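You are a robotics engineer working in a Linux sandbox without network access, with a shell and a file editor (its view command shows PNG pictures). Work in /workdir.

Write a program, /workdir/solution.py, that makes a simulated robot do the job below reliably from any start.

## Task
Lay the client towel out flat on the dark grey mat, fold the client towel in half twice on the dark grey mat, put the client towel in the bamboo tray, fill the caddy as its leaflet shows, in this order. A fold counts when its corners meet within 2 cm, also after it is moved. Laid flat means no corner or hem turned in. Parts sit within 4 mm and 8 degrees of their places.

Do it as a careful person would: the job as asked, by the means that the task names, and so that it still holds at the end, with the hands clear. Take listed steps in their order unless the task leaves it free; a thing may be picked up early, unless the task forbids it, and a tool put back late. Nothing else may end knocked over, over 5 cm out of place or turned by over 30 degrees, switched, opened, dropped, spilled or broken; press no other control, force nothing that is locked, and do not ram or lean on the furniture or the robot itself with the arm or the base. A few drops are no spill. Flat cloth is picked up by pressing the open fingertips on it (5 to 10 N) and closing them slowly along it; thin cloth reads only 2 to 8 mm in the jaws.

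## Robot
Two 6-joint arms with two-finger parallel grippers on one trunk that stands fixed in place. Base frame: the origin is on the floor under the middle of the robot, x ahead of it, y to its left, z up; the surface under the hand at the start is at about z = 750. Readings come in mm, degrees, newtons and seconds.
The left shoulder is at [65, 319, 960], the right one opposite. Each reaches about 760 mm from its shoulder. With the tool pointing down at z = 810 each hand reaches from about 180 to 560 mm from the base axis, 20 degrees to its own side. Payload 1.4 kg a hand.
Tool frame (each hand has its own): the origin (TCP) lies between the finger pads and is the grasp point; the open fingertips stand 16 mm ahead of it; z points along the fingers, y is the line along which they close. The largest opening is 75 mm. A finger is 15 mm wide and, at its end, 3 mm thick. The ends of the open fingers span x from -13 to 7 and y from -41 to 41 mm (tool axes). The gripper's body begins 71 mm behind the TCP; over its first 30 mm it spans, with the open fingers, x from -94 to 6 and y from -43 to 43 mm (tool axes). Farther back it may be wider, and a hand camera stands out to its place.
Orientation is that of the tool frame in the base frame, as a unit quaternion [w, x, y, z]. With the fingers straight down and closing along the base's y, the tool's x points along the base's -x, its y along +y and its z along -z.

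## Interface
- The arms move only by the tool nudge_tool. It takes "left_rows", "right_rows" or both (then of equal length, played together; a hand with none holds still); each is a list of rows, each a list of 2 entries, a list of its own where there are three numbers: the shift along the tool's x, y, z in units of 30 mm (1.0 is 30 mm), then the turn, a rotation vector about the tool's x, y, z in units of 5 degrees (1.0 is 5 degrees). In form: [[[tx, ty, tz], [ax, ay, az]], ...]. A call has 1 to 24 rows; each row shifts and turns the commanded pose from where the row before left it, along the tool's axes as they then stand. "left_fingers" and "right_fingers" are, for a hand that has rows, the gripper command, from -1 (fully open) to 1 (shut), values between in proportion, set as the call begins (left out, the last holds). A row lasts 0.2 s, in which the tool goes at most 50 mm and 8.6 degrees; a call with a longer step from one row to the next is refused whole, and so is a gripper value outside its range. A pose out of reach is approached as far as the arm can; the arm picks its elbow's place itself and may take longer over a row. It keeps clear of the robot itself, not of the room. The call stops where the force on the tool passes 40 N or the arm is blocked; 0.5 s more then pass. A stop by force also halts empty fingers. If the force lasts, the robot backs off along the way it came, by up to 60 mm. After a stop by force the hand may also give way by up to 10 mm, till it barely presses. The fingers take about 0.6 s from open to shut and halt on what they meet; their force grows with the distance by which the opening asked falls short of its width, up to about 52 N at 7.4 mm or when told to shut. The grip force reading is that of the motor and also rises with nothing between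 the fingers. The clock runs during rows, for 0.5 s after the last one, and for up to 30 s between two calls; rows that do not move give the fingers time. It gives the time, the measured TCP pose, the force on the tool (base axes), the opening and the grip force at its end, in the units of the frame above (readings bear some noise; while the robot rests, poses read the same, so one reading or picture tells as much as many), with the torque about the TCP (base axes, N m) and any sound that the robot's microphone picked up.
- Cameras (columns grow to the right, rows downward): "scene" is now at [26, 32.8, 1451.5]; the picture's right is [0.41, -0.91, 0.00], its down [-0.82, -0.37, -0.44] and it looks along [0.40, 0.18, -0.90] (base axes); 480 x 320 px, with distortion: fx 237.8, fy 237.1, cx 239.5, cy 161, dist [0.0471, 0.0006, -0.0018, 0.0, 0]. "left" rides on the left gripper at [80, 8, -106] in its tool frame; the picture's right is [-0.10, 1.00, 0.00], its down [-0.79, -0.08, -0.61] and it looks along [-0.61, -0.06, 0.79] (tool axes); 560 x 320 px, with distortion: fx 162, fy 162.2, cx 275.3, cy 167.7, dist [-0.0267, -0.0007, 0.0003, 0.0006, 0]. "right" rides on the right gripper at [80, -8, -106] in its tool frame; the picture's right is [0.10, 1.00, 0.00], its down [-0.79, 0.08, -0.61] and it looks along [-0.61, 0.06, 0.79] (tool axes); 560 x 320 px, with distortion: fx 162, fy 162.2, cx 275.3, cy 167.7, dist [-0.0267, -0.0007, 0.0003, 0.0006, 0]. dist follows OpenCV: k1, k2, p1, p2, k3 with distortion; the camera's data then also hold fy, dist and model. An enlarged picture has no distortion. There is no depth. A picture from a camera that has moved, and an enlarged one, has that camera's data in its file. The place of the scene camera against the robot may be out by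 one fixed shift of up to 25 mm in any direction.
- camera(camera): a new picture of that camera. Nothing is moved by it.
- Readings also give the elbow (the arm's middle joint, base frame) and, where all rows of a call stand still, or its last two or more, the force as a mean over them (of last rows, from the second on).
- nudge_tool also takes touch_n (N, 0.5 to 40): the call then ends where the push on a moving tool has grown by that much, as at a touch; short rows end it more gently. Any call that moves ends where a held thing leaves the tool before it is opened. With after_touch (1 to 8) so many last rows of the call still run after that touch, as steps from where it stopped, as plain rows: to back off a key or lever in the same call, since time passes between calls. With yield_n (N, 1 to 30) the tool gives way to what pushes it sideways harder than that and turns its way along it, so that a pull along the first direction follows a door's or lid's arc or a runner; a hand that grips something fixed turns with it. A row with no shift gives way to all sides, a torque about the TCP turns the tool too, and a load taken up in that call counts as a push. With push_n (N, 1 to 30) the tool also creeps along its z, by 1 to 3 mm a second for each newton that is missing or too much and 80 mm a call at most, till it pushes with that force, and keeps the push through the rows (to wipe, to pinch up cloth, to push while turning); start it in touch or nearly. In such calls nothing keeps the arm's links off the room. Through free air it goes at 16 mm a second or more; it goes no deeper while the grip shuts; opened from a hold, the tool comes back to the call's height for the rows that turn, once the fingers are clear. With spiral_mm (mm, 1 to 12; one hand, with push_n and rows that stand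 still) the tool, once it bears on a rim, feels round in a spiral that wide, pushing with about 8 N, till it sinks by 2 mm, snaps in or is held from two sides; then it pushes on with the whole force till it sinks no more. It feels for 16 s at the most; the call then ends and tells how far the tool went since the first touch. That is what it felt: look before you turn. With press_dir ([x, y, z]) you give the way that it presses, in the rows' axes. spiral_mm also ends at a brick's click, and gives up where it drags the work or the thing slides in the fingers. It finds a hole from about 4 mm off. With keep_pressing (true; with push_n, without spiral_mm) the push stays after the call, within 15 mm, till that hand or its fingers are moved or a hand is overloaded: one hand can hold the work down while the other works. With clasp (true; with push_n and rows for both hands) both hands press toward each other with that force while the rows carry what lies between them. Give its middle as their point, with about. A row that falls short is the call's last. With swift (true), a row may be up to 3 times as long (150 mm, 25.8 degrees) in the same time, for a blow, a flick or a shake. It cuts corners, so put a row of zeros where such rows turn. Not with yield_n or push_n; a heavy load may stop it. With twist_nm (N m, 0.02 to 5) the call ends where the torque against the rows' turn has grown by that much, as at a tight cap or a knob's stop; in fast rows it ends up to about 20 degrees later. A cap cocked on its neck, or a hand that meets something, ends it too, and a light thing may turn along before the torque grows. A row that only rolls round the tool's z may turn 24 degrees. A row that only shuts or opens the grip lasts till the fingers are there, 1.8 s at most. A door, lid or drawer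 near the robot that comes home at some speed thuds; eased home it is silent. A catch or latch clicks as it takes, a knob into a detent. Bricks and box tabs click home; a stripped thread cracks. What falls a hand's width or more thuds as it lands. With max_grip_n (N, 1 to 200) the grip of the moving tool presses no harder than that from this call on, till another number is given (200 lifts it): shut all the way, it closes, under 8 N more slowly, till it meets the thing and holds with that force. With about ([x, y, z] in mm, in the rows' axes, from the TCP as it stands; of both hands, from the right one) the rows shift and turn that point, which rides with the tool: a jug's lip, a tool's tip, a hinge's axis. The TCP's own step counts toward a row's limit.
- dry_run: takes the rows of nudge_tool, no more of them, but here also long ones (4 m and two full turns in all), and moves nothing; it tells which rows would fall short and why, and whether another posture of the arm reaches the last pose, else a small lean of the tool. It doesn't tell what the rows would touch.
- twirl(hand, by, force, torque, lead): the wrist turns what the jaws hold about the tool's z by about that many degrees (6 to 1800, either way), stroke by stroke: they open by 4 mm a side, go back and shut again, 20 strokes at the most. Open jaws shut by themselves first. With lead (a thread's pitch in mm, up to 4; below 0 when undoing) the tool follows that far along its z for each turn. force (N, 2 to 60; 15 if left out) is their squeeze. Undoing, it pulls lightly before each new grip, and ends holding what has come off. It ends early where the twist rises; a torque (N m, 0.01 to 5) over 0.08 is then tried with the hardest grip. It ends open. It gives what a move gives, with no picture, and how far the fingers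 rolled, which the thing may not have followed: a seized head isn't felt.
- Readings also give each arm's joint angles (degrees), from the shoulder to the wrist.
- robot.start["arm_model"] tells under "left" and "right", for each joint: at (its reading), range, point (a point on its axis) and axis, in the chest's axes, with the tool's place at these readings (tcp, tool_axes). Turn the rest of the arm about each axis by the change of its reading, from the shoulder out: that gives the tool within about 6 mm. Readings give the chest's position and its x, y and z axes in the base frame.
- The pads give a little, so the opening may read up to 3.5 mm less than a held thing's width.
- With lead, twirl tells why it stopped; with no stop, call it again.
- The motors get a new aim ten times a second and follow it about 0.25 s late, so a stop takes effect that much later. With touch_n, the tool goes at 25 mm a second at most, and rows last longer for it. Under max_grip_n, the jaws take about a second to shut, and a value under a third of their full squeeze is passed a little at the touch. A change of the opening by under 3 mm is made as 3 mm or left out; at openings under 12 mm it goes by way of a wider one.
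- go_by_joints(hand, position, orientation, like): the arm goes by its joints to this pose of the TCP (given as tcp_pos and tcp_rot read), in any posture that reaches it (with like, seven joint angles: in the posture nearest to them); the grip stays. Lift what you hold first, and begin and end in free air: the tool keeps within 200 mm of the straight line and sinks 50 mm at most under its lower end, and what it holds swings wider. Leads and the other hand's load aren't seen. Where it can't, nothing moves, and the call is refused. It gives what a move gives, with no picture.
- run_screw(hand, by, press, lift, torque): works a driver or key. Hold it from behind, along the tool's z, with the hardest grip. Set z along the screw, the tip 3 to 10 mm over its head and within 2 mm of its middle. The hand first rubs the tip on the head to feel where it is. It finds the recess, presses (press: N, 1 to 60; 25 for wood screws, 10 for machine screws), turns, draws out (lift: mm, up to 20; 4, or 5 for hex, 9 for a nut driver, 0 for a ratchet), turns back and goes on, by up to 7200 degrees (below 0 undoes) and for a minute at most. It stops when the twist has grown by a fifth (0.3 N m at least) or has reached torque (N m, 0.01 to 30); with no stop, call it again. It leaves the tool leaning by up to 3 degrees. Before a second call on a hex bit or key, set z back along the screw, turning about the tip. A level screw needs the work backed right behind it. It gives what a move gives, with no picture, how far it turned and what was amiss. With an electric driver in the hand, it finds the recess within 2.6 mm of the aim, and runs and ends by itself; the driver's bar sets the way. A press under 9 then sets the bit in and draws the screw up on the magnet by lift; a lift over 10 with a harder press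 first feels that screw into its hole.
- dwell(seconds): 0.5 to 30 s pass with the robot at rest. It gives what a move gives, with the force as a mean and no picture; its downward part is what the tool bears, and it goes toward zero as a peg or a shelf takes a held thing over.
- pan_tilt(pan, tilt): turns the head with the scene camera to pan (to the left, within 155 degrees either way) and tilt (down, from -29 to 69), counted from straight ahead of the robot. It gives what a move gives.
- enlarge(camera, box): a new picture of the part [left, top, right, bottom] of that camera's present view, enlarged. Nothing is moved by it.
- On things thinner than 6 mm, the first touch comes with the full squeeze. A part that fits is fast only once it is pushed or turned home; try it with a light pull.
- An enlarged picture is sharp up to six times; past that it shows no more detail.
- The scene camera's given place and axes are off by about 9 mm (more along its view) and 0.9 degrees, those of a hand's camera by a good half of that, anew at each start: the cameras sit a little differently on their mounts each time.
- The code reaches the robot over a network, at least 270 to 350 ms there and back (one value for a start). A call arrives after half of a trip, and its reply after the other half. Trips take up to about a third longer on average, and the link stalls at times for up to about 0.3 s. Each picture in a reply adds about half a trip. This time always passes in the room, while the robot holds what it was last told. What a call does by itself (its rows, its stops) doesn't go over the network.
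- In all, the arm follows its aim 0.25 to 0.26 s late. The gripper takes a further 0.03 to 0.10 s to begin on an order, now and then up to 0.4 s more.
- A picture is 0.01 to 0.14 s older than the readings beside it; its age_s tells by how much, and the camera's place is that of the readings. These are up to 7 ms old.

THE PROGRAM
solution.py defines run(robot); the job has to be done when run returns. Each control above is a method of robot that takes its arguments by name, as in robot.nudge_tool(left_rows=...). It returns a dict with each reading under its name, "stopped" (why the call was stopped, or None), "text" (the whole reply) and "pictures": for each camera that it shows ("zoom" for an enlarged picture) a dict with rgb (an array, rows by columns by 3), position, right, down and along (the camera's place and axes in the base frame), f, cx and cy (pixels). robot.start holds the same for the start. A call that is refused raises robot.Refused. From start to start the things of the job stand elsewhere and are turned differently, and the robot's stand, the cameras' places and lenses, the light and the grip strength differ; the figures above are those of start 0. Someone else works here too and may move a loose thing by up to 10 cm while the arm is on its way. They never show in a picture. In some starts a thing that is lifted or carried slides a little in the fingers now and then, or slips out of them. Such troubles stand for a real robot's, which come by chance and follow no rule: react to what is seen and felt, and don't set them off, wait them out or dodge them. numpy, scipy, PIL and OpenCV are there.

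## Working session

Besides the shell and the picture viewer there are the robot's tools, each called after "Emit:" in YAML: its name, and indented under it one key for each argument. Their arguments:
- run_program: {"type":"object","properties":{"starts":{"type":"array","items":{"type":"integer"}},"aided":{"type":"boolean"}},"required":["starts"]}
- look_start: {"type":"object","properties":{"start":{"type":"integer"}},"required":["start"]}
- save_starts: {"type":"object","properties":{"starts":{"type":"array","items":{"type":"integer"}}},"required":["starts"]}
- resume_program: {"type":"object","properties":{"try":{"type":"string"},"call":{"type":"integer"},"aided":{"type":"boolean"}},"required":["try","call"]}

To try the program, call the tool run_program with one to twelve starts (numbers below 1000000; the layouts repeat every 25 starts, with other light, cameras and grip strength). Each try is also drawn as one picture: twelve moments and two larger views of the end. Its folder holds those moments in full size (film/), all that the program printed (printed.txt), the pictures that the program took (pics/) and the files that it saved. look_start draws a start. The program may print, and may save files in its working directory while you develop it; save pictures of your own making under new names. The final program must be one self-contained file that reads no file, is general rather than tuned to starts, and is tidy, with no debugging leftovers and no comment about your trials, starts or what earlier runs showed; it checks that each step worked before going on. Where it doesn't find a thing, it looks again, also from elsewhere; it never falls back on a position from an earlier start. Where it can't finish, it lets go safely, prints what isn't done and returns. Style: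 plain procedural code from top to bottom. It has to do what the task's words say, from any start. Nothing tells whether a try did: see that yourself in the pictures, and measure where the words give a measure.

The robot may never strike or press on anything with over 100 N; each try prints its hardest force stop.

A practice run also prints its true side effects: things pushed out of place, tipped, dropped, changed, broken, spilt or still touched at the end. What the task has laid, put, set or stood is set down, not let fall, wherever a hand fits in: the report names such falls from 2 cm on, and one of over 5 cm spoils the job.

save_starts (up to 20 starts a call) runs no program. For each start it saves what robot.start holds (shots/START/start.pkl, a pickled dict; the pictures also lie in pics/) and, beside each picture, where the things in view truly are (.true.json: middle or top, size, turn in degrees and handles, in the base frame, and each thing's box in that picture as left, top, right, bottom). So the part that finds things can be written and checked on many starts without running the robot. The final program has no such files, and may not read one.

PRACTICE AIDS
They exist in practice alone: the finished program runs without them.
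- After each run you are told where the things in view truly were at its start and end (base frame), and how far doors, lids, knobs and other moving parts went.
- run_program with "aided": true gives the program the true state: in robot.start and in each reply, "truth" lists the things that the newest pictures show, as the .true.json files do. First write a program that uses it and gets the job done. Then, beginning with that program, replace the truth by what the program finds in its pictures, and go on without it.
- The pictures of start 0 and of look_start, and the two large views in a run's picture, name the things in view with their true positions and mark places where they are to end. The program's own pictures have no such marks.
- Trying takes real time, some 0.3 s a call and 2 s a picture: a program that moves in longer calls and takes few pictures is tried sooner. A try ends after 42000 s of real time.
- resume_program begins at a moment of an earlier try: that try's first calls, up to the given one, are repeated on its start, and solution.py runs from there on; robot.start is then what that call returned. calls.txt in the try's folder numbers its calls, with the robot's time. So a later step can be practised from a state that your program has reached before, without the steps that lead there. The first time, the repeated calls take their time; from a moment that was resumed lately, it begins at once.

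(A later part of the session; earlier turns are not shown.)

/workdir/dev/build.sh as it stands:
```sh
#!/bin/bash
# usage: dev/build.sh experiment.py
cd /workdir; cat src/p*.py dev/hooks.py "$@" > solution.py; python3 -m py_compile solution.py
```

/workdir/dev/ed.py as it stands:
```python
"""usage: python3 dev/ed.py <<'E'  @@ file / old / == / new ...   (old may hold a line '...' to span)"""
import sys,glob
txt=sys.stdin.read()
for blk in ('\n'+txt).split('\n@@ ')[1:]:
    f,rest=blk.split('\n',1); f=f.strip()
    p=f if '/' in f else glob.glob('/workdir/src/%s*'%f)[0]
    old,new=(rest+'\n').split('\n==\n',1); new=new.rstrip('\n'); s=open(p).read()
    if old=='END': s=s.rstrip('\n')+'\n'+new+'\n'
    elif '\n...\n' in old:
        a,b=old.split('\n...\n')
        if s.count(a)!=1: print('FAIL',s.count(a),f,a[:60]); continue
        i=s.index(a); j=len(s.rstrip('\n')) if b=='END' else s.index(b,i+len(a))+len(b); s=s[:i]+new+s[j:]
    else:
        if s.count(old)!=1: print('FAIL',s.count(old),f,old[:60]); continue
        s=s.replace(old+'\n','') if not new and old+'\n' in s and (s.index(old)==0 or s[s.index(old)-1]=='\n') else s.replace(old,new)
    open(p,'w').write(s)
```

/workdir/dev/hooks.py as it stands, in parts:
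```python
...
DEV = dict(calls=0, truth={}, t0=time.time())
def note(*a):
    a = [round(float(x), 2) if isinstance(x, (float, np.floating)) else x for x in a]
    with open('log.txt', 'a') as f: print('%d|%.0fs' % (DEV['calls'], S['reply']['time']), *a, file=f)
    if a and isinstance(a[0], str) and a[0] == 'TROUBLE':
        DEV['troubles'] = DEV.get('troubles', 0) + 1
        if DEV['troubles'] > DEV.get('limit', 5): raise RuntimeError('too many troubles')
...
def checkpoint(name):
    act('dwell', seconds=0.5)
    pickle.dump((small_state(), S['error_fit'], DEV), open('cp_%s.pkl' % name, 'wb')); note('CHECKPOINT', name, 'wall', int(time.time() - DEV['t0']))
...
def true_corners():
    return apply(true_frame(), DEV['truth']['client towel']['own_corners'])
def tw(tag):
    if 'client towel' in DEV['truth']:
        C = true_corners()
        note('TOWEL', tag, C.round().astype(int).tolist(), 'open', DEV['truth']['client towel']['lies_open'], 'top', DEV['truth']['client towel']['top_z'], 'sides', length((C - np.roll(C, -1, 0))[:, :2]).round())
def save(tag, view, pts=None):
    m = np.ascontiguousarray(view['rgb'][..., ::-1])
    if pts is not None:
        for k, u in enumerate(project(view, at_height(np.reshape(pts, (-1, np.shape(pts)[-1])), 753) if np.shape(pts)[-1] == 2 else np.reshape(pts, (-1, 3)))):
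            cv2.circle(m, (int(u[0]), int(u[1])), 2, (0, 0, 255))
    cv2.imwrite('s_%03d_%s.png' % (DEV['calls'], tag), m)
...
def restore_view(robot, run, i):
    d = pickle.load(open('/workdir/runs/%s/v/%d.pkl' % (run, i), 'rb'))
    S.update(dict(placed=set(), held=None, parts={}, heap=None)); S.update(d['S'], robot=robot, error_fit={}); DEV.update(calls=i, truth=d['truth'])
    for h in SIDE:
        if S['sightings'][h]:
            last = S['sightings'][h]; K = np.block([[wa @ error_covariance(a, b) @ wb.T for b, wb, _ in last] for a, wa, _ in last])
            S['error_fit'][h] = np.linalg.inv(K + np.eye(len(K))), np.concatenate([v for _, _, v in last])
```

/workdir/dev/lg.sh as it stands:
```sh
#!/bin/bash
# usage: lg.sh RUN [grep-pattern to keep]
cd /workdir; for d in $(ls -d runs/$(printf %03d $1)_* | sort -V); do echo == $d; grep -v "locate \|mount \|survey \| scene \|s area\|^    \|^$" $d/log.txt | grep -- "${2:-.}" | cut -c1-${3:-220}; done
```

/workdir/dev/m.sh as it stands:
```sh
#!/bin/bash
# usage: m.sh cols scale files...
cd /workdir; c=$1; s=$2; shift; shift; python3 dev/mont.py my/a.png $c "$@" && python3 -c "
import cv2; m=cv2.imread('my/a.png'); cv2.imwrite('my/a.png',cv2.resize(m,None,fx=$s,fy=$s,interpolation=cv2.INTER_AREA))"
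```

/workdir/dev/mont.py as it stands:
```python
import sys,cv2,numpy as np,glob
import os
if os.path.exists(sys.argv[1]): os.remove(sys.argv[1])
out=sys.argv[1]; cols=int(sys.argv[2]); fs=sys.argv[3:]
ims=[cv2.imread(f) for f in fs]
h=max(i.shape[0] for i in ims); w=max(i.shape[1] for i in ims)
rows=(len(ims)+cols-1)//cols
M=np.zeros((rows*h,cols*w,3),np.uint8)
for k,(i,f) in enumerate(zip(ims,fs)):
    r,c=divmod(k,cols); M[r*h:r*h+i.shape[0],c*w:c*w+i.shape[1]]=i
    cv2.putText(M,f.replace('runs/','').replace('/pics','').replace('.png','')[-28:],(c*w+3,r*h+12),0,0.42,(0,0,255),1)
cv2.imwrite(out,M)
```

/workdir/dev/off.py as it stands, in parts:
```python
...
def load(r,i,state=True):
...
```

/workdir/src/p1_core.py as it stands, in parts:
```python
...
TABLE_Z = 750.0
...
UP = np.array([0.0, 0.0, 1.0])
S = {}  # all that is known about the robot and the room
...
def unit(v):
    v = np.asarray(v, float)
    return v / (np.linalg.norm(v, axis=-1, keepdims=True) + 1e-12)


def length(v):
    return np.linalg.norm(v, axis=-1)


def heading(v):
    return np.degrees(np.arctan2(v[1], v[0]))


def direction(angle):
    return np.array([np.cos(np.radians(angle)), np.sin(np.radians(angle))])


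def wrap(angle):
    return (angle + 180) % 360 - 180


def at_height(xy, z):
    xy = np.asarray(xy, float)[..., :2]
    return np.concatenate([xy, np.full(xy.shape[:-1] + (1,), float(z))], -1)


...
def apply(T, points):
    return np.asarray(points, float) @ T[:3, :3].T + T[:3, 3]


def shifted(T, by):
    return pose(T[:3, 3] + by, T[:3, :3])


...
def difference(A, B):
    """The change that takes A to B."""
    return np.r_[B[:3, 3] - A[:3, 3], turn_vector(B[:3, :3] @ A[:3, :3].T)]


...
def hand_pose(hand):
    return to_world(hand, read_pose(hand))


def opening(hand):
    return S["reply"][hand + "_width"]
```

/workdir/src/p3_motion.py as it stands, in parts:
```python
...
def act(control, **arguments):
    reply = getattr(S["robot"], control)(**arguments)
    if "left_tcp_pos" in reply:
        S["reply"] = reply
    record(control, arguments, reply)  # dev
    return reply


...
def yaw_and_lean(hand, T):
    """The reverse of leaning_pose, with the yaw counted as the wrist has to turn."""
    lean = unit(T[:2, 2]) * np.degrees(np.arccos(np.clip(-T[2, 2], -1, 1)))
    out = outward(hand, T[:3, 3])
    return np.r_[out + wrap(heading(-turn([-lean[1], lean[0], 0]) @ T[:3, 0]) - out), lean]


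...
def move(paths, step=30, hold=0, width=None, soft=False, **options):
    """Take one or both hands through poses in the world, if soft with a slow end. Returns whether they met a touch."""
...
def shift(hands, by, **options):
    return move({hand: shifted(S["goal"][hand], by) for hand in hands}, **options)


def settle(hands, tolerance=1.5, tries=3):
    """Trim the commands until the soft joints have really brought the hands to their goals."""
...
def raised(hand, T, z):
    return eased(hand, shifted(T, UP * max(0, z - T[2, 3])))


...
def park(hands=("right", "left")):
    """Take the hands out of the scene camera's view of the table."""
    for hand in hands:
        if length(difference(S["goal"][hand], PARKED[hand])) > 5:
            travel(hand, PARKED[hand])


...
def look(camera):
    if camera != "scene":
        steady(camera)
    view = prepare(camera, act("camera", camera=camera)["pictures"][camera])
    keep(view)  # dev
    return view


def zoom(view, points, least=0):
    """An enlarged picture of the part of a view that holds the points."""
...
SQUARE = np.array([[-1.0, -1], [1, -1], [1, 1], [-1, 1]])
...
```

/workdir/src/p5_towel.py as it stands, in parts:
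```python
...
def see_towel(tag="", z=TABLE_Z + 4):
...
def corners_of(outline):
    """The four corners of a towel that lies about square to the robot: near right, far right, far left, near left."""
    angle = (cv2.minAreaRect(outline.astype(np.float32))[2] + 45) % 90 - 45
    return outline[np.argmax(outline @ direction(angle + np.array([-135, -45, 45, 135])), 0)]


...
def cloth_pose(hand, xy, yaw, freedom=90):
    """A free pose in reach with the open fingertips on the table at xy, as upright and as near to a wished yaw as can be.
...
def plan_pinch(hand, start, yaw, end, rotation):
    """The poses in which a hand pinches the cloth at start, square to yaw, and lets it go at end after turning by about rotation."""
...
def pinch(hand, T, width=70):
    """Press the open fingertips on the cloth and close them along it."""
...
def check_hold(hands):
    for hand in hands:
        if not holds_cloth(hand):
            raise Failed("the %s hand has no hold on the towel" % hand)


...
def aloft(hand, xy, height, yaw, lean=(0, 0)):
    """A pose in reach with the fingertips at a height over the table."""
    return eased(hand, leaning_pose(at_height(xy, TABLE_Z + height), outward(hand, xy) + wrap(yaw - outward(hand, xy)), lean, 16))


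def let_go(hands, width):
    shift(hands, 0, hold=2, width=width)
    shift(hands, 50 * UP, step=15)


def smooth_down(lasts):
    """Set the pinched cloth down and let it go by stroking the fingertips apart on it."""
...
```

View /workdir/my/a.png

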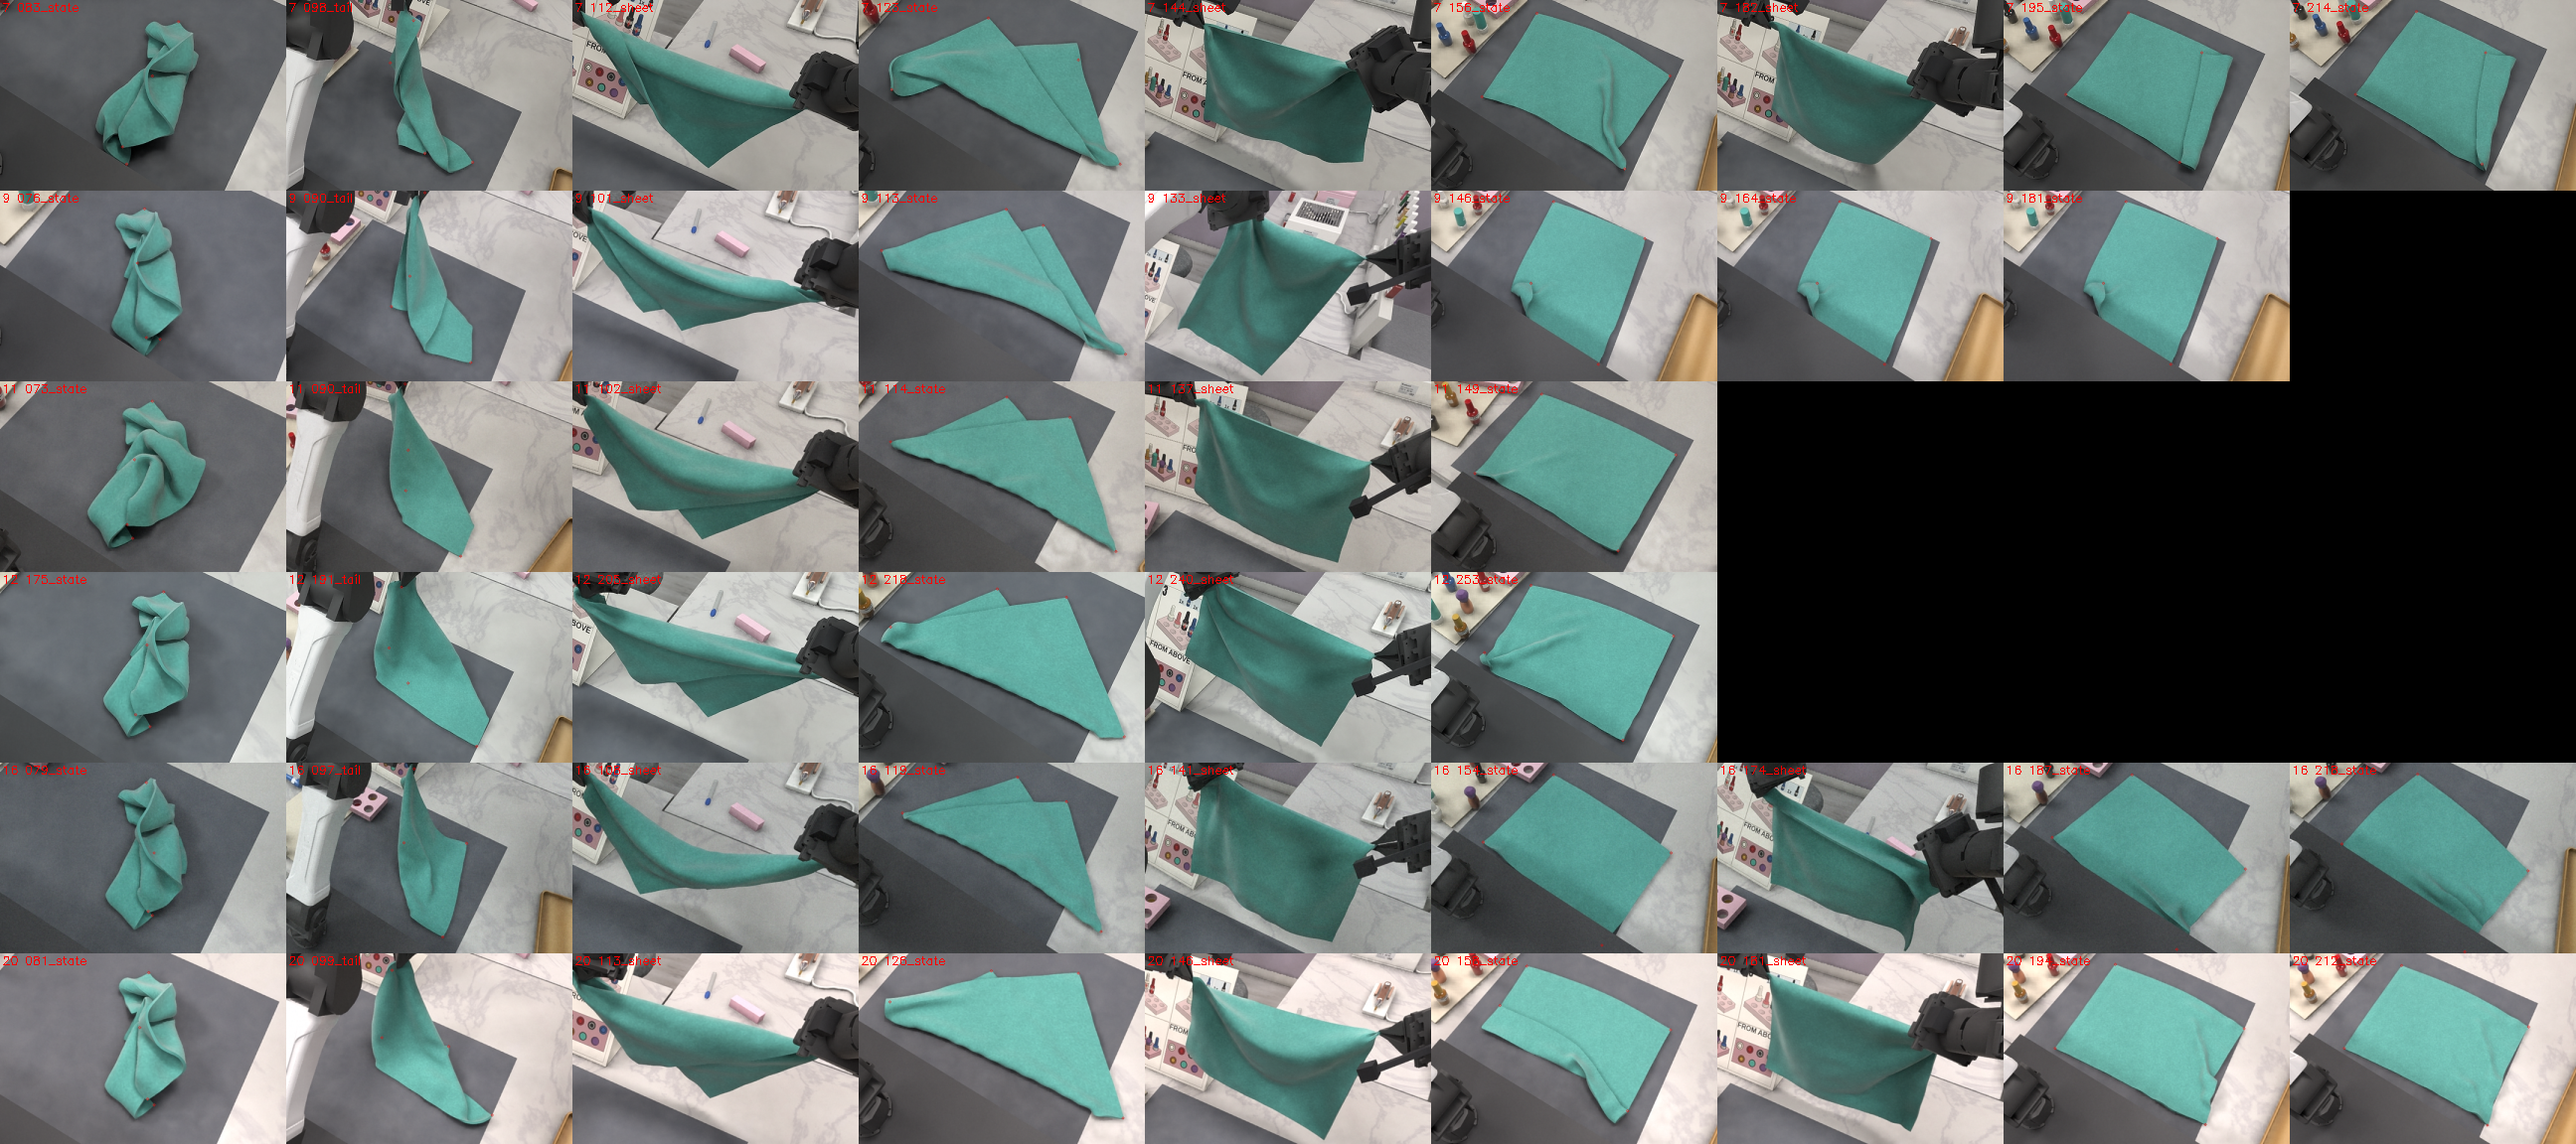

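```bash
cd /workdir && for s in 14 15 5 23; do echo == $s; grep "TOWEL state" runs/028_start$s/log.txt | cut -c1-200; done; head -5 runs/028_start14/calls.txt; cat dev/off.py; python3 - <<'E'
import pickle
d=pickle.load(open('/workdir/runs/028_start14/v/136.pkl','rb'))
print(d['truth']['client towel']); print({k:d['S'][k] for k in ('mat','tray','caddy','board','stand','tray_home') if k in d['S']})
E
```

```text
== 14
61|102s TOWEL state [[227, 141, 753], [308, 249, 753], [403, 311, 753], [209, 156, 775]] open 0.18 top 843.0 sides [135. 114. 248.  23.]
102|203s TOWEL state [[292, -60, 754], [490, 275, 753], [250, 427, 754], [491, 139, 753]] open 0.58 top 773.0 sides [389. 285. 375. 281.]
136|282s TOWEL state [[527, 69, 753], [519, 462, 753], [248, 468, 753], [241, 78, 765]] open 0.97 top 768.0 sides [394. 271. 390. 286.]
167|348s TOWEL state [[537, 73, 753], [531, 455, 753], [240, 462, 753], [263, 66, 765]] open 0.98 top 766.0 sides [382. 291. 396. 274.]
209|440s TOWEL state [[269, -3, 757], [271, 389, 764], [504, 389, 756], [495, -7, 753]] open 0.86 top 771.0 sides [392. 233. 396. 226.]
248|528s TOWEL state [[467, -7, 753], [479, 389, 753], [283, 399, 761], [273, 6, 758]] open 0.8 top 770.0 sides [395. 196. 393. 195.]
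== 15
58|98s TOWEL state [[235, 120, 753], [321, 224, 753], [425, 290, 753], [224, 131, 783]] open 0.19 top 845.0 sides [135. 123. 256.  16.]
102|206s TOWEL state [[284, -70, 766], [492, 255, 754], [293, 404, 762], [262, 49, 753]] open 0.47 top 779.0 sides [386. 249. 356. 121.]
138|283s TOWEL state [[417, -28, 753], [422, 368, 754], [208, 377, 771], [156, -5, 757]] open 0.81 top 779.0 sides [396. 214. 386. 262.]
175|370s TOWEL state [[118, 42, 730], [265, 379, 769], [452, 341, 754], [378, -47, 753]] open 0.8 top 786.0 sides [368. 191. 395. 275.]
210|450s TOWEL state [[502, -7, 753], [491, 392, 755], [206, 384, 753], [215, 1, 762]] open 0.97 top 762.0 sides [399. 285. 383. 287.]
250|538s TOWEL state [[239, -6, 753], [287, 356, 764], [499, 342, 756], [405, -24, 753]] open 0.76 top 787.0 sides [365. 212. 378. 167.]
289|622s TOWEL state [[473, -46, 753], [510, 349, 753], [279, 352, 770], [238, -19, 784]] open 0.86 top 785.0 sides [397. 231. 373. 237.]
321|694s TOWEL state [[473, -46, 770], [512, 335, 753], [283, 352, 770], [251, -25, 781]] open 0.84 top 783.0 sides [383. 230. 378. 223.]
358|775s TOWEL state [[249, -2, 753], [278, 368, 756], [508, 360, 753], [484, 43, 755]] open 0.77 top 782.0 sides [371. 230. 318. 239.]
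396|862s TOWEL state [[404, 44, 759], [495, 281, 753], [303, 298, 759], [280, 28, 753]] open 0.56 top 805.0 sides [254. 193. 271. 125.]
== 5
74|121s TOWEL state [[161, 138, 753], [291, 168, 753], [397, 162, 753], [154, 155, 792]] open 0.18 top 853.0 sides [133. 106. 243.  18.]
116|216s TOWEL state [[261, -49, 753], [341, 277, 753], [279, 422, 755], [346, 126, 753]] open 0.35 top 793.0 sides [336. 158. 303. 195.]
151|300s TOWEL state [[426, -31, 753], [437, 345, 753], [207, 363, 777], [293, 56, 761]] open 0.65 top 782.0 sides [376. 231. 319. 159.]
184|383s TOWEL state [[342, 5, 753], [452, 341, 753], [202, 382, 753], [235, 57, 759]] open 0.8 top 783.0 sides [354. 253. 327. 119.]
221|470s TOWEL state [[334, -38, 753], [457, 333, 753], [219, 412, 753], [119, 53, 748]] open 0.82 top 785.0 sides [391. 251. 373. 233.]
258|549s TOWEL state [[260, 7, 759], [262, 397, 759], [447, 399, 753], [453, 4, 760]] open 0.82 top 768.0 sides [390. 185. 395. 193.]
291|619s TOWEL state [[273, 1, 759], [282, 387, 760], [468, 366, 753], [460, -4, 759]] open 0.81 top 768.0 sides [386. 187. 370. 187.]
329|705s TOWEL state [[468, -21, 753], [497, 372, 753], [208, 370, 765], [185, 7, 756]] open 0.95 top 766.0 sides [394. 289. 364. 284.]
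365|785s TOWEL state [[260, 101, 792], [628, 65, 774], [645, 205, 756], [451, -2, 753]] open 0.38 top 797.0 sides [370. 141. 284. 217.]
== 23
62|98s TOWEL state [[271, 149, 753], [384, 224, 753], [509, 245, 753], [262, 172, 779]] open 0.2 top 849.0 sides [136. 127. 258.  25.]
107|204s TOWEL state [[277, -43, 761], [448, 305, 753], [255, 444, 780], [488, 153, 755]] open 0.58 top 786.0 sides [388. 238. 373. 288.]
140|278s TOWEL state [[476, 2, 753], [523, 396, 753], [238, 423, 753], [185, 49, 758]] open 0.97 top 763.0 sides [397. 286. 378. 295.]
173|346s TOWEL state [[482, 0, 755], [534, 374, 756], [247, 426, 753], [191, 39, 757]] open 0.98 top 764.0 sides [378. 292. 391. 294.]
213|431s TOWEL state [[267, 21, 753], [257, 369, 759], [547, 323, 753], [379, -20, 753]] open 0.71 top 789.0 sides [348. 294. 382. 119.]
251|521s TOWEL state [[428, 94, 753], [262, 426, 753], [524, 361, 753], [321, 62, 777]] open 0.46 top 790.0 sides [371. 270. 361. 112.]
287|610s TOWEL state [[216, 48, 774], [277, 421, 754], [379, 196, 753], [249, -10, 756]] open 0.43 top 789.0 sides [378. 247. 244.  67.]
326|702s TOWEL state [[289, 55, 772], [253, 424, 756], [475, 247, 753], [299, -12, 754]] open 0.4 top 795.0 sides [371. 284. 313.  68.]
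363|789s TOWEL state [[284, 93, 786], [251, 382, 753], [291, 189, 755], [183, 100, 754]] open 0.35 top 807.0 sides [291. 197. 140. 101.]
399|875s TOWEL state [[259, 72, 790], [248, 385, 753], [400, 168, 753], [182, 64, 754]] open 0.38 top 802.0 sides [313. 265. 242.  77.]
1 0.9 s go_by_joints
2 4.1 s nudge_tool
3 5.2 s go_by_joints
4 9.8 s nudge_tool
5 11.2 s pan_tilt
import pickle,glob,sys,os,time
for f in sorted(glob.glob('/workdir/src/p*.py')): exec(compile(open(f).read(),f,'exec'))
np.set_printoptions(precision=1, suppress=True, linewidth=200)
VERB=[True]
def note(*a):
    if VERB[0]: print(*a)
def init_off(start):
    S.clear(); S.update(reply=start,sightings={h:[] for h in SIDE},error_fit={},white={},scene_fix=np.eye(4))
    S['given_mount']={h:np.linalg.inv(read_pose(h))@given_pose(start['pictures'][h]) for h in SIDE}; S['mount']=dict(S['given_mount'])
def show(view,names=('mat','caddy','tray'),pts=None,txt=''):
    m=np.ascontiguousarray(view['rgb'][...,::-1])
    for n in names:
        P,N,z=RIMS[n]
        for u in project(view,apply(flat_pose(S[n],z),P)):
            if abs(u).max()<2000 and 0<=u[0]<m.shape[1]-1 and 0<=u[1]<m.shape[0]-1: m[int(u[1]+.5),int(u[0]+.5)]=(0,0,255)
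        for u in find_edges(view,view['pose'],n,S[n],8)[1]: m[int(u[1]+.5),int(u[0]+.5)]=(0,255,0)
    if pts is not None:
        for u in pts: cv2.circle(m,(int(u[0]),int(u[1])),3,(255,0,255))
    cv2.putText(m,txt,(3,12),0,.45,(0,0,255))
    return m
def sheet(ims,cols=3,out='/workdir/my/a.png'):
    h=max(i.shape[0] for i in ims); w=max(i.shape[1] for i in ims)
    M=np.zeros(((len(ims)+cols-1)//cols*h,cols*w,3),np.uint8)
    for k,i in enumerate(ims):
        r,c=divmod(k,cols); M[r*h:r*h+i.shape[0],c*w:c*w+i.shape[1]]=i if i.ndim==3 else i[...,None]
    cv2.imwrite(out,M)
def classes(view):
    m=np.zeros(view['rgb'].shape,np.uint8)
    for n,c in dict(mat=(120,60,60),table=(200,200,200),caddy=(255,0,255),tray=(0,160,255),towel=(160,200,0)).items(): m[has_colour(view['image'],n)]=c
    return m
if os.path.exists('/workdir/my/a.png'): os.remove('/workdir/my/a.png')
DEV=dict(truth={},calls=0)
np.set_printoptions(legacy='1.25')
def record(*a): pass
def keep(*a): pass
def save(*a): pass
def tw(*a): pass
def rdir(r):
    a,b=r.split('_'); return '/workdir/runs/%03d_start%s'%(int(a),b)
def load(r,i,state=True):
    d=pickle.load(open(rdir(r)+'/v/%d.pkl'%int(i),'rb'))
    if state:
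        S.clear(); S.update(d['S'],error_fit={})
        for h in SIDE:
            if S['sightings'][h]:
                seen=S['sightings'][h]
                K=np.block([[wa@error_covariance(a,b)@wb.T for b,wb,_ in seen] for a,wa,_ in seen])
                S['error_fit'][h]=np.linalg.inv(K+np.eye(len(K))),np.concatenate([v for _,_,v in seen])
    S['reply']=d['S']['reply']; DEV['truth']=d['truth']
    return prepare(d['view']['camera'],d['view'])
def ids(r): return sorted(int(os.path.basename(f)[:-4]) for f in glob.glob(rdir(r)+'/v/*.pkl'))
def bgr(v): return np.ascontiguousarray(v['rgb'][...,::-1])
def true_frame(): return flat_pose(S['mat'], 0) @ np.linalg.inv(flat_pose(DEV['truth']['dark grey mat']['top'][:2] + [0], 0))
def true_corners(): return apply(true_frame(), DEV['truth']['client towel']['own_corners'])
TN={'base coat':'base coat bottle','cherry polish':'cherry polish bottle','top coat':'top coat bottle','nail prep':'nail prep bottle','brush':'nail dusting brush','hand cream':'hand cream tube','oil':'small oil bottle'}
def true_mid(n): return apply(true_frame(),DEV['truth'][TN.get(n,n)]['centre'])
def draw(m,v,n,T,c=(0,255,0),k=1):
    for u in project(v,apply(T,silhouette(n,apply(np.linalg.inv(T),v['pose'][:3,3]))[0][::2]))*k+(k-1)/2:
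        if 0<=u[0]<m.shape[1]-1 and 0<=u[1]<m.shape[0]-1: m[int(u[1]+.5),int(u[0]+.5)]=c
def tp(*a): pass
def save_part(*a): pass
def true_miss(): return ''
{'name': 'client towel', 'centre': [383.0, 283.0, 753.0], 'corners': [[522.0, 80.0, 753.0], [521.0, 474.0, 753.0], [250.0, 484.0, 753.0], [236.0, 94.0, 765.0]], 'top_z': 768.0, 'own_corners': [[522.0, 80.0, 753.0], [521.0, 474.0, 753.0], [250.0, 484.0, 753.0], [236.0, 94.0, 765.0]], 'lies_open': 0.97}
{'mat': array([381., 286.,   1.]), 'tray': array([ 394.65610586, -260.46020474,  -27.05652318]), 'caddy': array([449.10891476, 636.99847583, -88.99374886]), 'board': array([348., 634.,   2.]), 'stand': np.float64(2.126319388602716), 'tray_home': array([391.48111228, -54.30797199, -27.21875506])}
```

```bash
cd /workdir && python3 dev/ed.py <<'E'
@@ p5
def lay_out(lasts, depth):
...
    smooth_down(lasts)
==
def lay_out(lasts, depth, run_in):
    """Lift the towel till it hangs by depth from the hands, and draw it down on to the table.

    The hands come to their last poses from the far end of the vector run_in."""
    hands = list(lasts)
    first, last = ({hand: yaw_and_lean(hand, poses[hand]) for hand in hands} for poses in (S["goal"], lasts))
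    starts, ends = (np.array([apply(poses[hand], [0, 0, 16])[:2] for hand in hands]) for poses in (S["goal"], lasts))
    was, along = starts[-1] - starts[0], ends[-1] - ends[0]
    before = np.r_[starts.mean(0), length(was), heading(along) + wrap(heading(was) - heading(along))]
    after = np.r_[ends.mean(0) + run_in, length(along), heading(along)]
    paths = {hand: [raised(hand, S["goal"][hand], TABLE_Z + 80)] for hand in hands}
    for share, height in ((0, 0.75 * depth), (0, depth + 30), (1 / 3, depth + 40), (2 / 3, depth + 40), (1, depth + 25)):
        x, y, span, angle = before + share * (after - before)
        for hand, sign in zip(hands, (-1, 1)):
            yaw, *lean = first[hand] + share * (last[hand] - first[hand])
            paths[hand].append(aloft(hand, [x, y] + sign * span / 2 * direction(angle), height, yaw, np.multiply(lean, span < 250)))
    move(paths, step=22, hold=5)
    v = look("scene"); tw("sheet"); save("sheet", zoom(v, [at_height(e + run_in + 70 * q, z) for e in ends for q in SQUARE for z in (750, 800 + depth)])); note("F", S["reply"]["left_ft_force"], S["reply"]["right_ft_force"], opening("left"), opening("right"), *[difference(S["goal"][h], hand_pose(h))[:3] for h in hands])  # dev
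    check_hold(hands)
    way = (length(run_in) - 15, depth - 40), (depth - 50, depth - 75), (70, 45), (20, 18), (0, 12)
    move({hand: [aloft(hand, end + ahead * unit(run_in), height, last[hand][0], last[hand][1:] * (ahead < 100 or span < 250))
                 for ahead, height in way] for hand, end in zip(hands, ends)}, step=18, soft=True)
    settle(hands, 3, 2)
@@ p5
    move({hand: shifted(T, max(12, DEV.get("zrel", 1)) * UP) for hand, T in lasts.items()}, step=10, soft=True)
    settle(list(lasts), 3, 2)
    move({hand: shifted(T, DEV.get("zrel", 1) * UP) for hand, T in lasts.items()}, step=5, hold=1)
==
    move({hand: shifted(T, DEV.get("zrel", 1) * UP) for hand, T in lasts.items()}, step=5, hold=1)
E
cat > dev/f1.py <<'E'

def gaps(tag):
    act('camera', camera='scene'); C = true_corners()[:, :2]
    note('GAPS', tag, [(i, j, (C[j] - C[i]).round().tolist()) for i, j in combinations(range(4), 2) if length(C[i] - C[j]) < 90])
def ordered():
    C = true_corners()[:, :2]
    return C[np.argmax(C @ direction(np.array([-135, -45, 45, 135])), 0)]
def wipe(lasts, way):
    hands = list(lasts)
    shift(hands, 0, hold=2, width=22)
    move({h: [shifted(T, at_height(-way * a, z)) for a, z in ((45, 22), (55, 70))] for h, T in lasts.items()}, step=10)
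def hv(tag, *hands):
    for h in hands: save(tag + h, look(h))
def fold1(width=60, x_end=300):
    nr, fr, fl, nl = ordered()
    a, b = (nr + fr) / 2, (nl + fl) / 2; along = unit(b - a)
    P = dict(right=a + 22 * along, left=b - 22 * along); span = length(P['left'] - P['right'])
    E = dict(right=np.array([x_end, P['right'][1]]), left=np.array([x_end, P['right'][1] + span]))
    for h in P: pinch(h, plan_pinch(h, P[h], heading(along), None, 0)[0], width)
    lasts = {h: cloth_pose(h, E[h], yaw_and_lean(h, S['goal'][h])[0] + 90 - heading(along))[1] for h in P}
    lay_out(lasts, 143, np.array([200., 0])); hv('l1', 'right', 'left'); tw('laid')
    wipe(lasts, np.array([1., 0])); park(); t = see_towel('fold1'); gaps('fold1'); return t
def fold2(t, width=70):
    nr, fr, fl, nl = corners_of(t['outline']); m = (nr + fr + fl + nl) / 4
    pinch('left', plan_pinch('left', m, heading(fl + nl - nr - fr) - 90, None, 0)[0], width)
    lasts = dict(left=cloth_pose('left', m - [0, 130], 0)[1])
    lay_out(lasts, 195, np.array([0, 260.])); hv('l2', 'left'); tw('laid')
    wipe(lasts, np.array([0., 1])); park(); t = see_towel('fold2'); gaps('fold2'); return t
E
cat > dev/r.py <<'E'

def run(robot):
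    restore_view(robot, '028_start14', 136)
    try:
        t = fold1(); checkpoint('f1'); t = fold2(t); checkpoint('f2')
    except Exception:
        note(traceback.format_exc()[-600:])
E
dev/build.sh dev/f1.py dev/r.py
```

```text
(no output)
```

Emit:
resume_program:
  try: "028_start14"
  call: 136
  aided: true

```text
start 14: the program ran to its end; ended at 410 s after 60 calls; force stops 0; side effects: towel tray was pushed out of place; picture: runs/029_start14/film.png
truly, at the start (base frame, mm): client towel middle [292.0, 234.0, 778.0], its own corners [[223.0, 158.0, 753.0], [306.0, 264.0, 753.0], [402.0, 325.0, 753.0], [206.0, 173.0, 775.0]], 18% lying open; dark grey mat top [380.0, 300.0, 750.0], turned -90.0 degrees; bamboo tray top [384.0, -39.0, 754.0], turned -118.0 degrees; manicure caddy middle [455.0, 650.0, 770.0], turned -90.0 degrees; base coat bottle middle [224.0, 488.0, 764.0], turned 0.0 degrees; cherry polish bottle middle [287.0, 572.0, 797.0], turned 179.0 degrees; top coat bottle middle [225.0, 688.0, 797.0], turned 82.0 degrees; nail prep bottle middle [347.0, 562.0, 797.0], turned -108.0 degrees; small oil bottle middle [363.0, 645.0, 797.0], turned 28.0 degrees; hand cream tube middle [220.0, 637.0, 800.0], turned -129.0 degrees; nail dusting brush middle [290.0, 625.0, 796.0], turned -48.0 degrees; bamboo tray middle [384.0, -39.0, 760.0], turned -118.0 degrees; caddy board middle [355.0, 650.0, 754.0], turned -90.0 degrees
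truly, at the end (base frame, mm): client towel middle [361.0, 175.0, 762.0], its own corners [[442.0, 250.0, 753.0], [393.0, 275.0, 767.0], [414.0, 279.0, 757.0], [402.0, 303.0, 758.0]], 29% lying open; dark grey mat top [380.0, 300.0, 750.0], turned -90.0 degrees; bamboo tray top [384.0, -242.0, 754.0], turned -118.0 degrees; manicure caddy middle [455.0, 650.0, 770.0], turned -90.0 degrees; base coat bottle middle [222.0, 487.0, 764.0], turned -22.0 degrees; cherry polish bottle middle [287.0, 572.0, 797.0], turned 179.0 degrees; top coat bottle middle [225.0, 688.0, 797.0], turned 82.0 degrees; nail prep bottle middle [347.0, 562.0, 797.0], turned -108.0 degrees; small oil bottle middle [363.0, 645.0, 797.0], turned 28.0 degrees; hand cream tube middle [220.0, 637.0, 800.0], turned -129.0 degrees; nail dusting brush middle [290.0, 625.0, 796.0], turned -48.0 degrees; bamboo tray middle [384.0, -242.0, 760.0], turned -118.0 degrees; caddy board middle [355.0, 650.0, 754.0], turned -90.0 degrees
```

```bash
cd /workdir; dev/lg.sh 29; dev/m.sh 3 1 runs/029_*/s_*.png
```

```text
== runs/029_start14
145|305s pinch right [383.7  90.9 765.5] [90.1 -0.  15. ] [1.  0.1 8.8] [ 0.7 -0.3  5.4] shut [3.1 2.5 5.2] w 4.5
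152|322s pinch left [383.4 443.1 766. ] [90.1  0.   0. ] [-0.6  0.4  5.9] [-0.8  0.1  4. ] shut [ 3.3 -0.7  4.9] w 4.2
154|327s TOWEL sheet [[512, 74, 785], [501, 465, 803], [495, 462, 766], [476, 73, 791]] open 0.13 top 930.0 sides [391.   7. 390.  36.]
155|327s F [-7.6, -2.8, -1.8] [1.5, 2.9, 0.7] 4.0 4.0 [-4.9 -1.7 -2.4] [-0.4  2.4 -3.9]
161|338s TOWEL laid [[430, 69, 753], [415, 463, 764], [401, 457, 753], [386, 67, 753]] open 0.45 top 777.0 sides [394.  15. 391.  44.]
171|357s TOWEL fold1 [[421, 76, 753], [384, 469, 766], [379, 460, 753], [380, 69, 753]] open 0.47 top 771.0 sides [395.  10. 391.  41.]
171|357s SEEN 0.49 [([276, 74], 94), ([421, 76], 107), ([390, 478], 98), ([261, 463], 89)]
172|357s GAPS fold1 [(0, 3, [-41.0, -7.0]), (1, 2, [-5.0, -9.0])]
173|360s CHECKPOINT f1 wall 760
179|377s pinch left [337.1 273.  766. ] [3.2 0.  0. ] [-1.1 -0.4  8.9] [-1.1 -0.6  7.3] shut [-2.3  0.8  8. ] w 8.8
181|382s TOWEL sheet [[427, 400, 802], [402, 437, 805], [423, 424, 797], [409, 429, 763]] open 0.09 top 997.0 sides [45. 24. 15. 34.]
182|382s F [-4.0, -1.7, -1.4] [0.2, -0.2, 0.3] 8.0 22.0 [-1.7 -1.3 -2.7]
187|393s TOWEL laid [[442, 299, 753], [396, 332, 767], [417, 334, 756], [406, 356, 759]] open 0.27 top 790.0 sides [56. 21. 25. 68.]
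194|407s TOWEL fold2 [[444, 237, 753], [394, 261, 767], [415, 266, 757], [403, 289, 758]] open 0.29 top 781.0 sides [55. 21. 27. 66.]
194|407s SEEN 0.3 [([304, 66], 113), ([443, 60], 114), ([404, 291], 107), ([276, 237], 111)]
195|407s GAPS fold2 [(0, 1, [-49.0, 24.0]), (0, 2, [-29.0, 29.0]), (0, 3, [-41.0, 52.0]), (1, 2, [21.0, 4.0]), (1, 3, [9.0, 28.0]), (2, 3, [-12.0, 24.0])]
196|410s CHECKPOINT f2 wall 924
```

View /workdir/my/a.png

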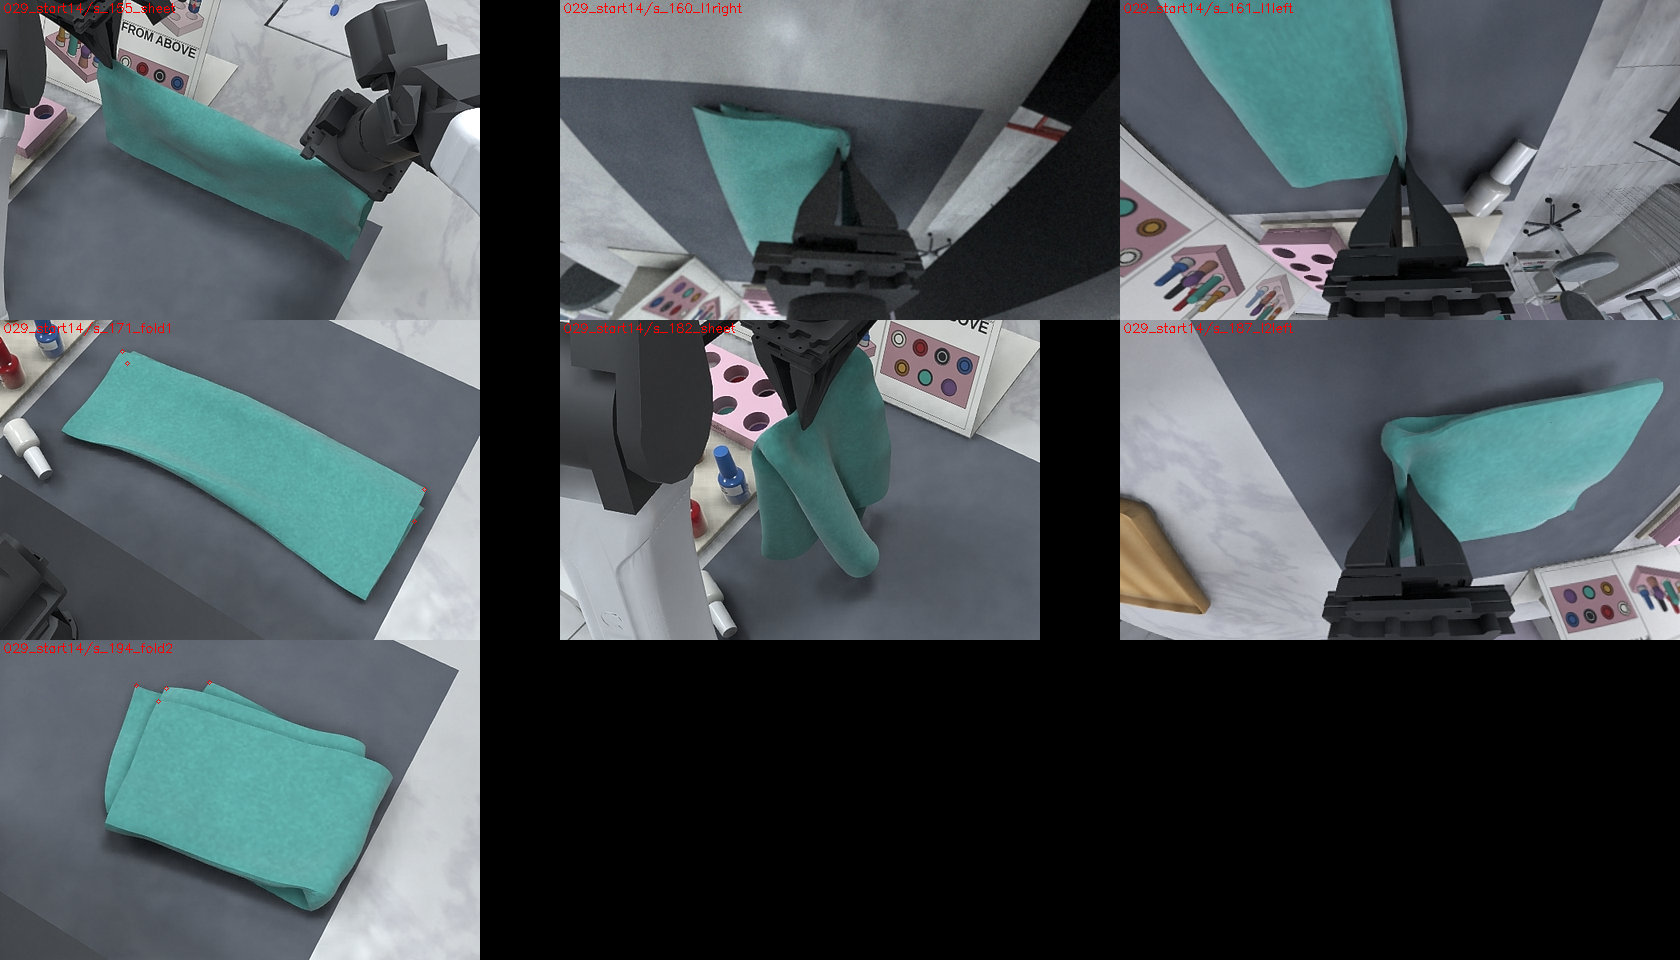

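```bash
cd /workdir && python3 dev/ed.py <<'E'
@@ p5
    way = (length(run_in) - 15, depth - 40), (depth - 50, depth - 75), (70, 45), (20, 18), (0, 12)
==
    way = (length(run_in) - 10, depth + 5), (depth - 30, depth - 25), (60, 50), (20, 20), (0, 12)
@@ dev/f1.py
    lay_out(lasts, 143, np.array([200., 0])); hv('l1', 'right', 'left'); tw('laid')
    wipe(lasts, np.array([1., 0])); park(); t = see_towel('fold1'); gaps('fold1'); return t
==
    lay_out(lasts, 130, np.array([215., 0])); tw('laid')
    let_go(list(lasts), 50); park(); t = see_towel('fold1'); gaps('fold1'); return t
def sv(tag, xy, r=130):
    v = look('scene'); save(tag, zoom(v, at_height(np.asarray(xy)[:2] + r * SQUARE, 760)), true_corners()); tw(tag)
def book(t, width=50, tail=6, lean=50):
    nr, fr, fl, nl = corners_of(t['outline']); way = unit(fr + nr - fl - nl)
    a, b = (fl + nl) / 2, (fr + nr) / 2; L = length(b - a); yaw = heading(way) + 90
    pinch('left', plan_pinch('left', a + (tail + width / 2) * way, yaw, None, 0)[0], width); hv('p2', 'left'); tw('pinched')
    path = [aloft('left', a + s * way, h, yaw, -l * way) for s, h, l in ((45, 40, 0), (100, 100, 0), (L / 2, 125, 10), (L - 110, 100, 30), (L - 45, 50, lean), (L - tail - width + 5, 26, lean))]
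    move(dict(left=path[:3]), step=14); sv('mid', (a + b) / 2, 200)
    move(dict(left=path[3:]), step=14, soft=True); settle(['left'], 2); hv('l2', 'left'); sv('laid', b - 60 * way)
    shift(['left'], 0, hold=2, width=25)
    move(dict(left=shifted(path[-1], at_height(55 * way, 30))), step=8); hv('r2', 'left'); tw('out')
    park(); t = see_towel('fold2'); gaps('fold2'); return t
E
sed -i 's/t = fold2(t)/t = book(t)/' dev/r.py; dev/build.sh dev/f1.py dev/r.py
```

```text
(no output)
```

Emit:
resume_program:
  try: "028_start14"
  call: 136
  aided: true

```text
start 14: the program ran to its end; ended at 412 s after 66 calls; force stops 0; side effects: towel tray was pushed out of place; picture: runs/030_start14/film.png
truly, at the start (base frame, mm): client towel middle [292.0, 234.0, 778.0], its own corners [[223.0, 158.0, 753.0], [306.0, 264.0, 753.0], [402.0, 325.0, 753.0], [206.0, 173.0, 775.0]], 18% lying open; dark grey mat top [380.0, 300.0, 750.0], turned -90.0 degrees; bamboo tray top [384.0, -39.0, 754.0], turned -118.0 degrees; manicure caddy middle [455.0, 650.0, 770.0], turned -90.0 degrees; base coat bottle middle [224.0, 488.0, 764.0], turned 0.0 degrees; cherry polish bottle middle [287.0, 572.0, 797.0], turned 179.0 degrees; top coat bottle middle [225.0, 688.0, 797.0], turned 82.0 degrees; nail prep bottle middle [347.0, 562.0, 797.0], turned -108.0 degrees; small oil bottle middle [363.0, 645.0, 797.0], turned 28.0 degrees; hand cream tube middle [220.0, 637.0, 800.0], turned -129.0 degrees; nail dusting brush middle [290.0, 625.0, 796.0], turned -48.0 degrees; bamboo tray middle [384.0, -39.0, 760.0], turned -118.0 degrees; caddy board middle [355.0, 650.0, 754.0], turned -90.0 degrees
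truly, at the end (base frame, mm): client towel middle [377.0, 207.0, 764.0], its own corners [[443.0, 103.0, 759.0], [415.0, 93.0, 795.0], [414.0, 320.0, 783.0], [436.0, 94.0, 753.0]], 28% lying open; dark grey mat top [380.0, 300.0, 750.0], turned -90.0 degrees; bamboo tray top [384.0, -242.0, 754.0], turned -118.0 degrees; manicure caddy middle [455.0, 650.0, 770.0], turned -90.0 degrees; base coat bottle middle [222.0, 487.0, 764.0], turned -22.0 degrees; cherry polish bottle middle [287.0, 572.0, 797.0], turned 179.0 degrees; top coat bottle middle [225.0, 688.0, 797.0], turned 82.0 degrees; nail prep bottle middle [347.0, 562.0, 797.0], turned -108.0 degrees; small oil bottle middle [363.0, 645.0, 797.0], turned 28.0 degrees; hand cream tube middle [220.0, 637.0, 800.0], turned -129.0 degrees; nail dusting brush middle [290.0, 625.0, 796.0], turned -48.0 degrees; bamboo tray middle [384.0, -242.0, 760.0], turned -118.0 degrees; caddy board middle [355.0, 650.0, 754.0], turned -90.0 degrees
```

```bash
cd /workdir; dev/lg.sh 30; dev/m.sh 3 1 runs/030_*/s_*.png
```

```text
== runs/030_start14
144|303s pinch right [383.7  90.9 765.5] [90.1 -0.  15. ] [-0.1 -0.5  8.9] [-0.8 -0.6  5.1] shut [2.1 1.6 5.6] w 4.5
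153|323s pinch left [383.4 443.1 766. ] [90.1  0.   0. ] [1.2 0.2 5.7] [0.5 0.1 4.2] shut [ 5.2 -0.8  4.6] w 4.5
155|328s TOWEL sheet [[527, 77, 768], [509, 464, 796], [501, 462, 756], [486, 74, 777]] open 0.14 top 921.0 sides [388.   8. 389.  41.]
156|328s F [-8.5, -3.3, -1.6] [5.6, 5.7, 1.5] 4.0 4.0 [-5.3 -2.1 -4.2] [-1.1  0.9 -0.4]
159|337s TOWEL laid [[437, 76, 758], [403, 466, 757], [428, 465, 753], [429, 67, 753]] open 0.49 top 780.0 sides [392.  25. 398.  12.]
169|354s TOWEL fold1 [[443, 79, 758], [419, 462, 758], [442, 457, 753], [437, 69, 753]] open 0.51 top 771.0 sides [383.  24. 388.  12.]
169|354s SEEN 0.54 [([298, 74], 97), ([437, 70], 108), ([441, 458], 111), ([300, 469], 88)]
170|354s GAPS fold1 [(0, 3, [-6.0, -10.0]), (1, 2, [23.0, -5.0])]
171|357s CHECKPOINT f1 wall 177
179|376s pinch left [370.4 432.4 766. ] [0.3 0.  0. ] [-0.6 -0.1  8.2] [-0.9 -0.2  6.1] shut [-2.  -1.9  6.9] w 4.2
180|376s TOWEL pinched [[445, 87, 758], [411, 450, 761], [423, 470, 753], [440, 78, 753]] open 0.48 top 777.0 sides [364.  23. 392.  11.]
183|381s TOWEL mid [[445, 87, 758], [418, 283, 867], [373, 417, 753], [440, 78, 753]] open 0.38 top 888.0 sides [197. 142. 345.  11.]
190|391s TOWEL laid [[446, 90, 758], [420, 139, 782], [415, 307, 783], [441, 81, 753]] open 0.28 top 797.0 sides [ 55. 168. 227.  11.]
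193|399s       swinging [ 0.1 -0.1  0.9] [47.1, 62.3, 0.0, 58.1, 86.9, 126.8, 54.3]
195|400s TOWEL out [[447, 90, 759], [420, 80, 795], [415, 307, 783], [441, 81, 753]] open 0.28 top 804.0 sides [ 30. 227. 227.  11.]
200|409s TOWEL fold2 [[447, 90, 759], [420, 80, 795], [415, 307, 783], [441, 81, 753]] open 0.28 top 804.0 sides [ 30. 227. 227.  11.]
200|409s SEEN 0.31 [([302, 80], 99), ([443, 81], 102), ([480, 280], 111), ([452, 326], 100), ([300, 269], 116)]
201|409s GAPS fold2 [(0, 1, [-28.0, -10.0]), (0, 3, [-7.0, -9.0]), (1, 3, [21.0, 1.0])]
202|412s CHECKPOINT f2 wall 270
```

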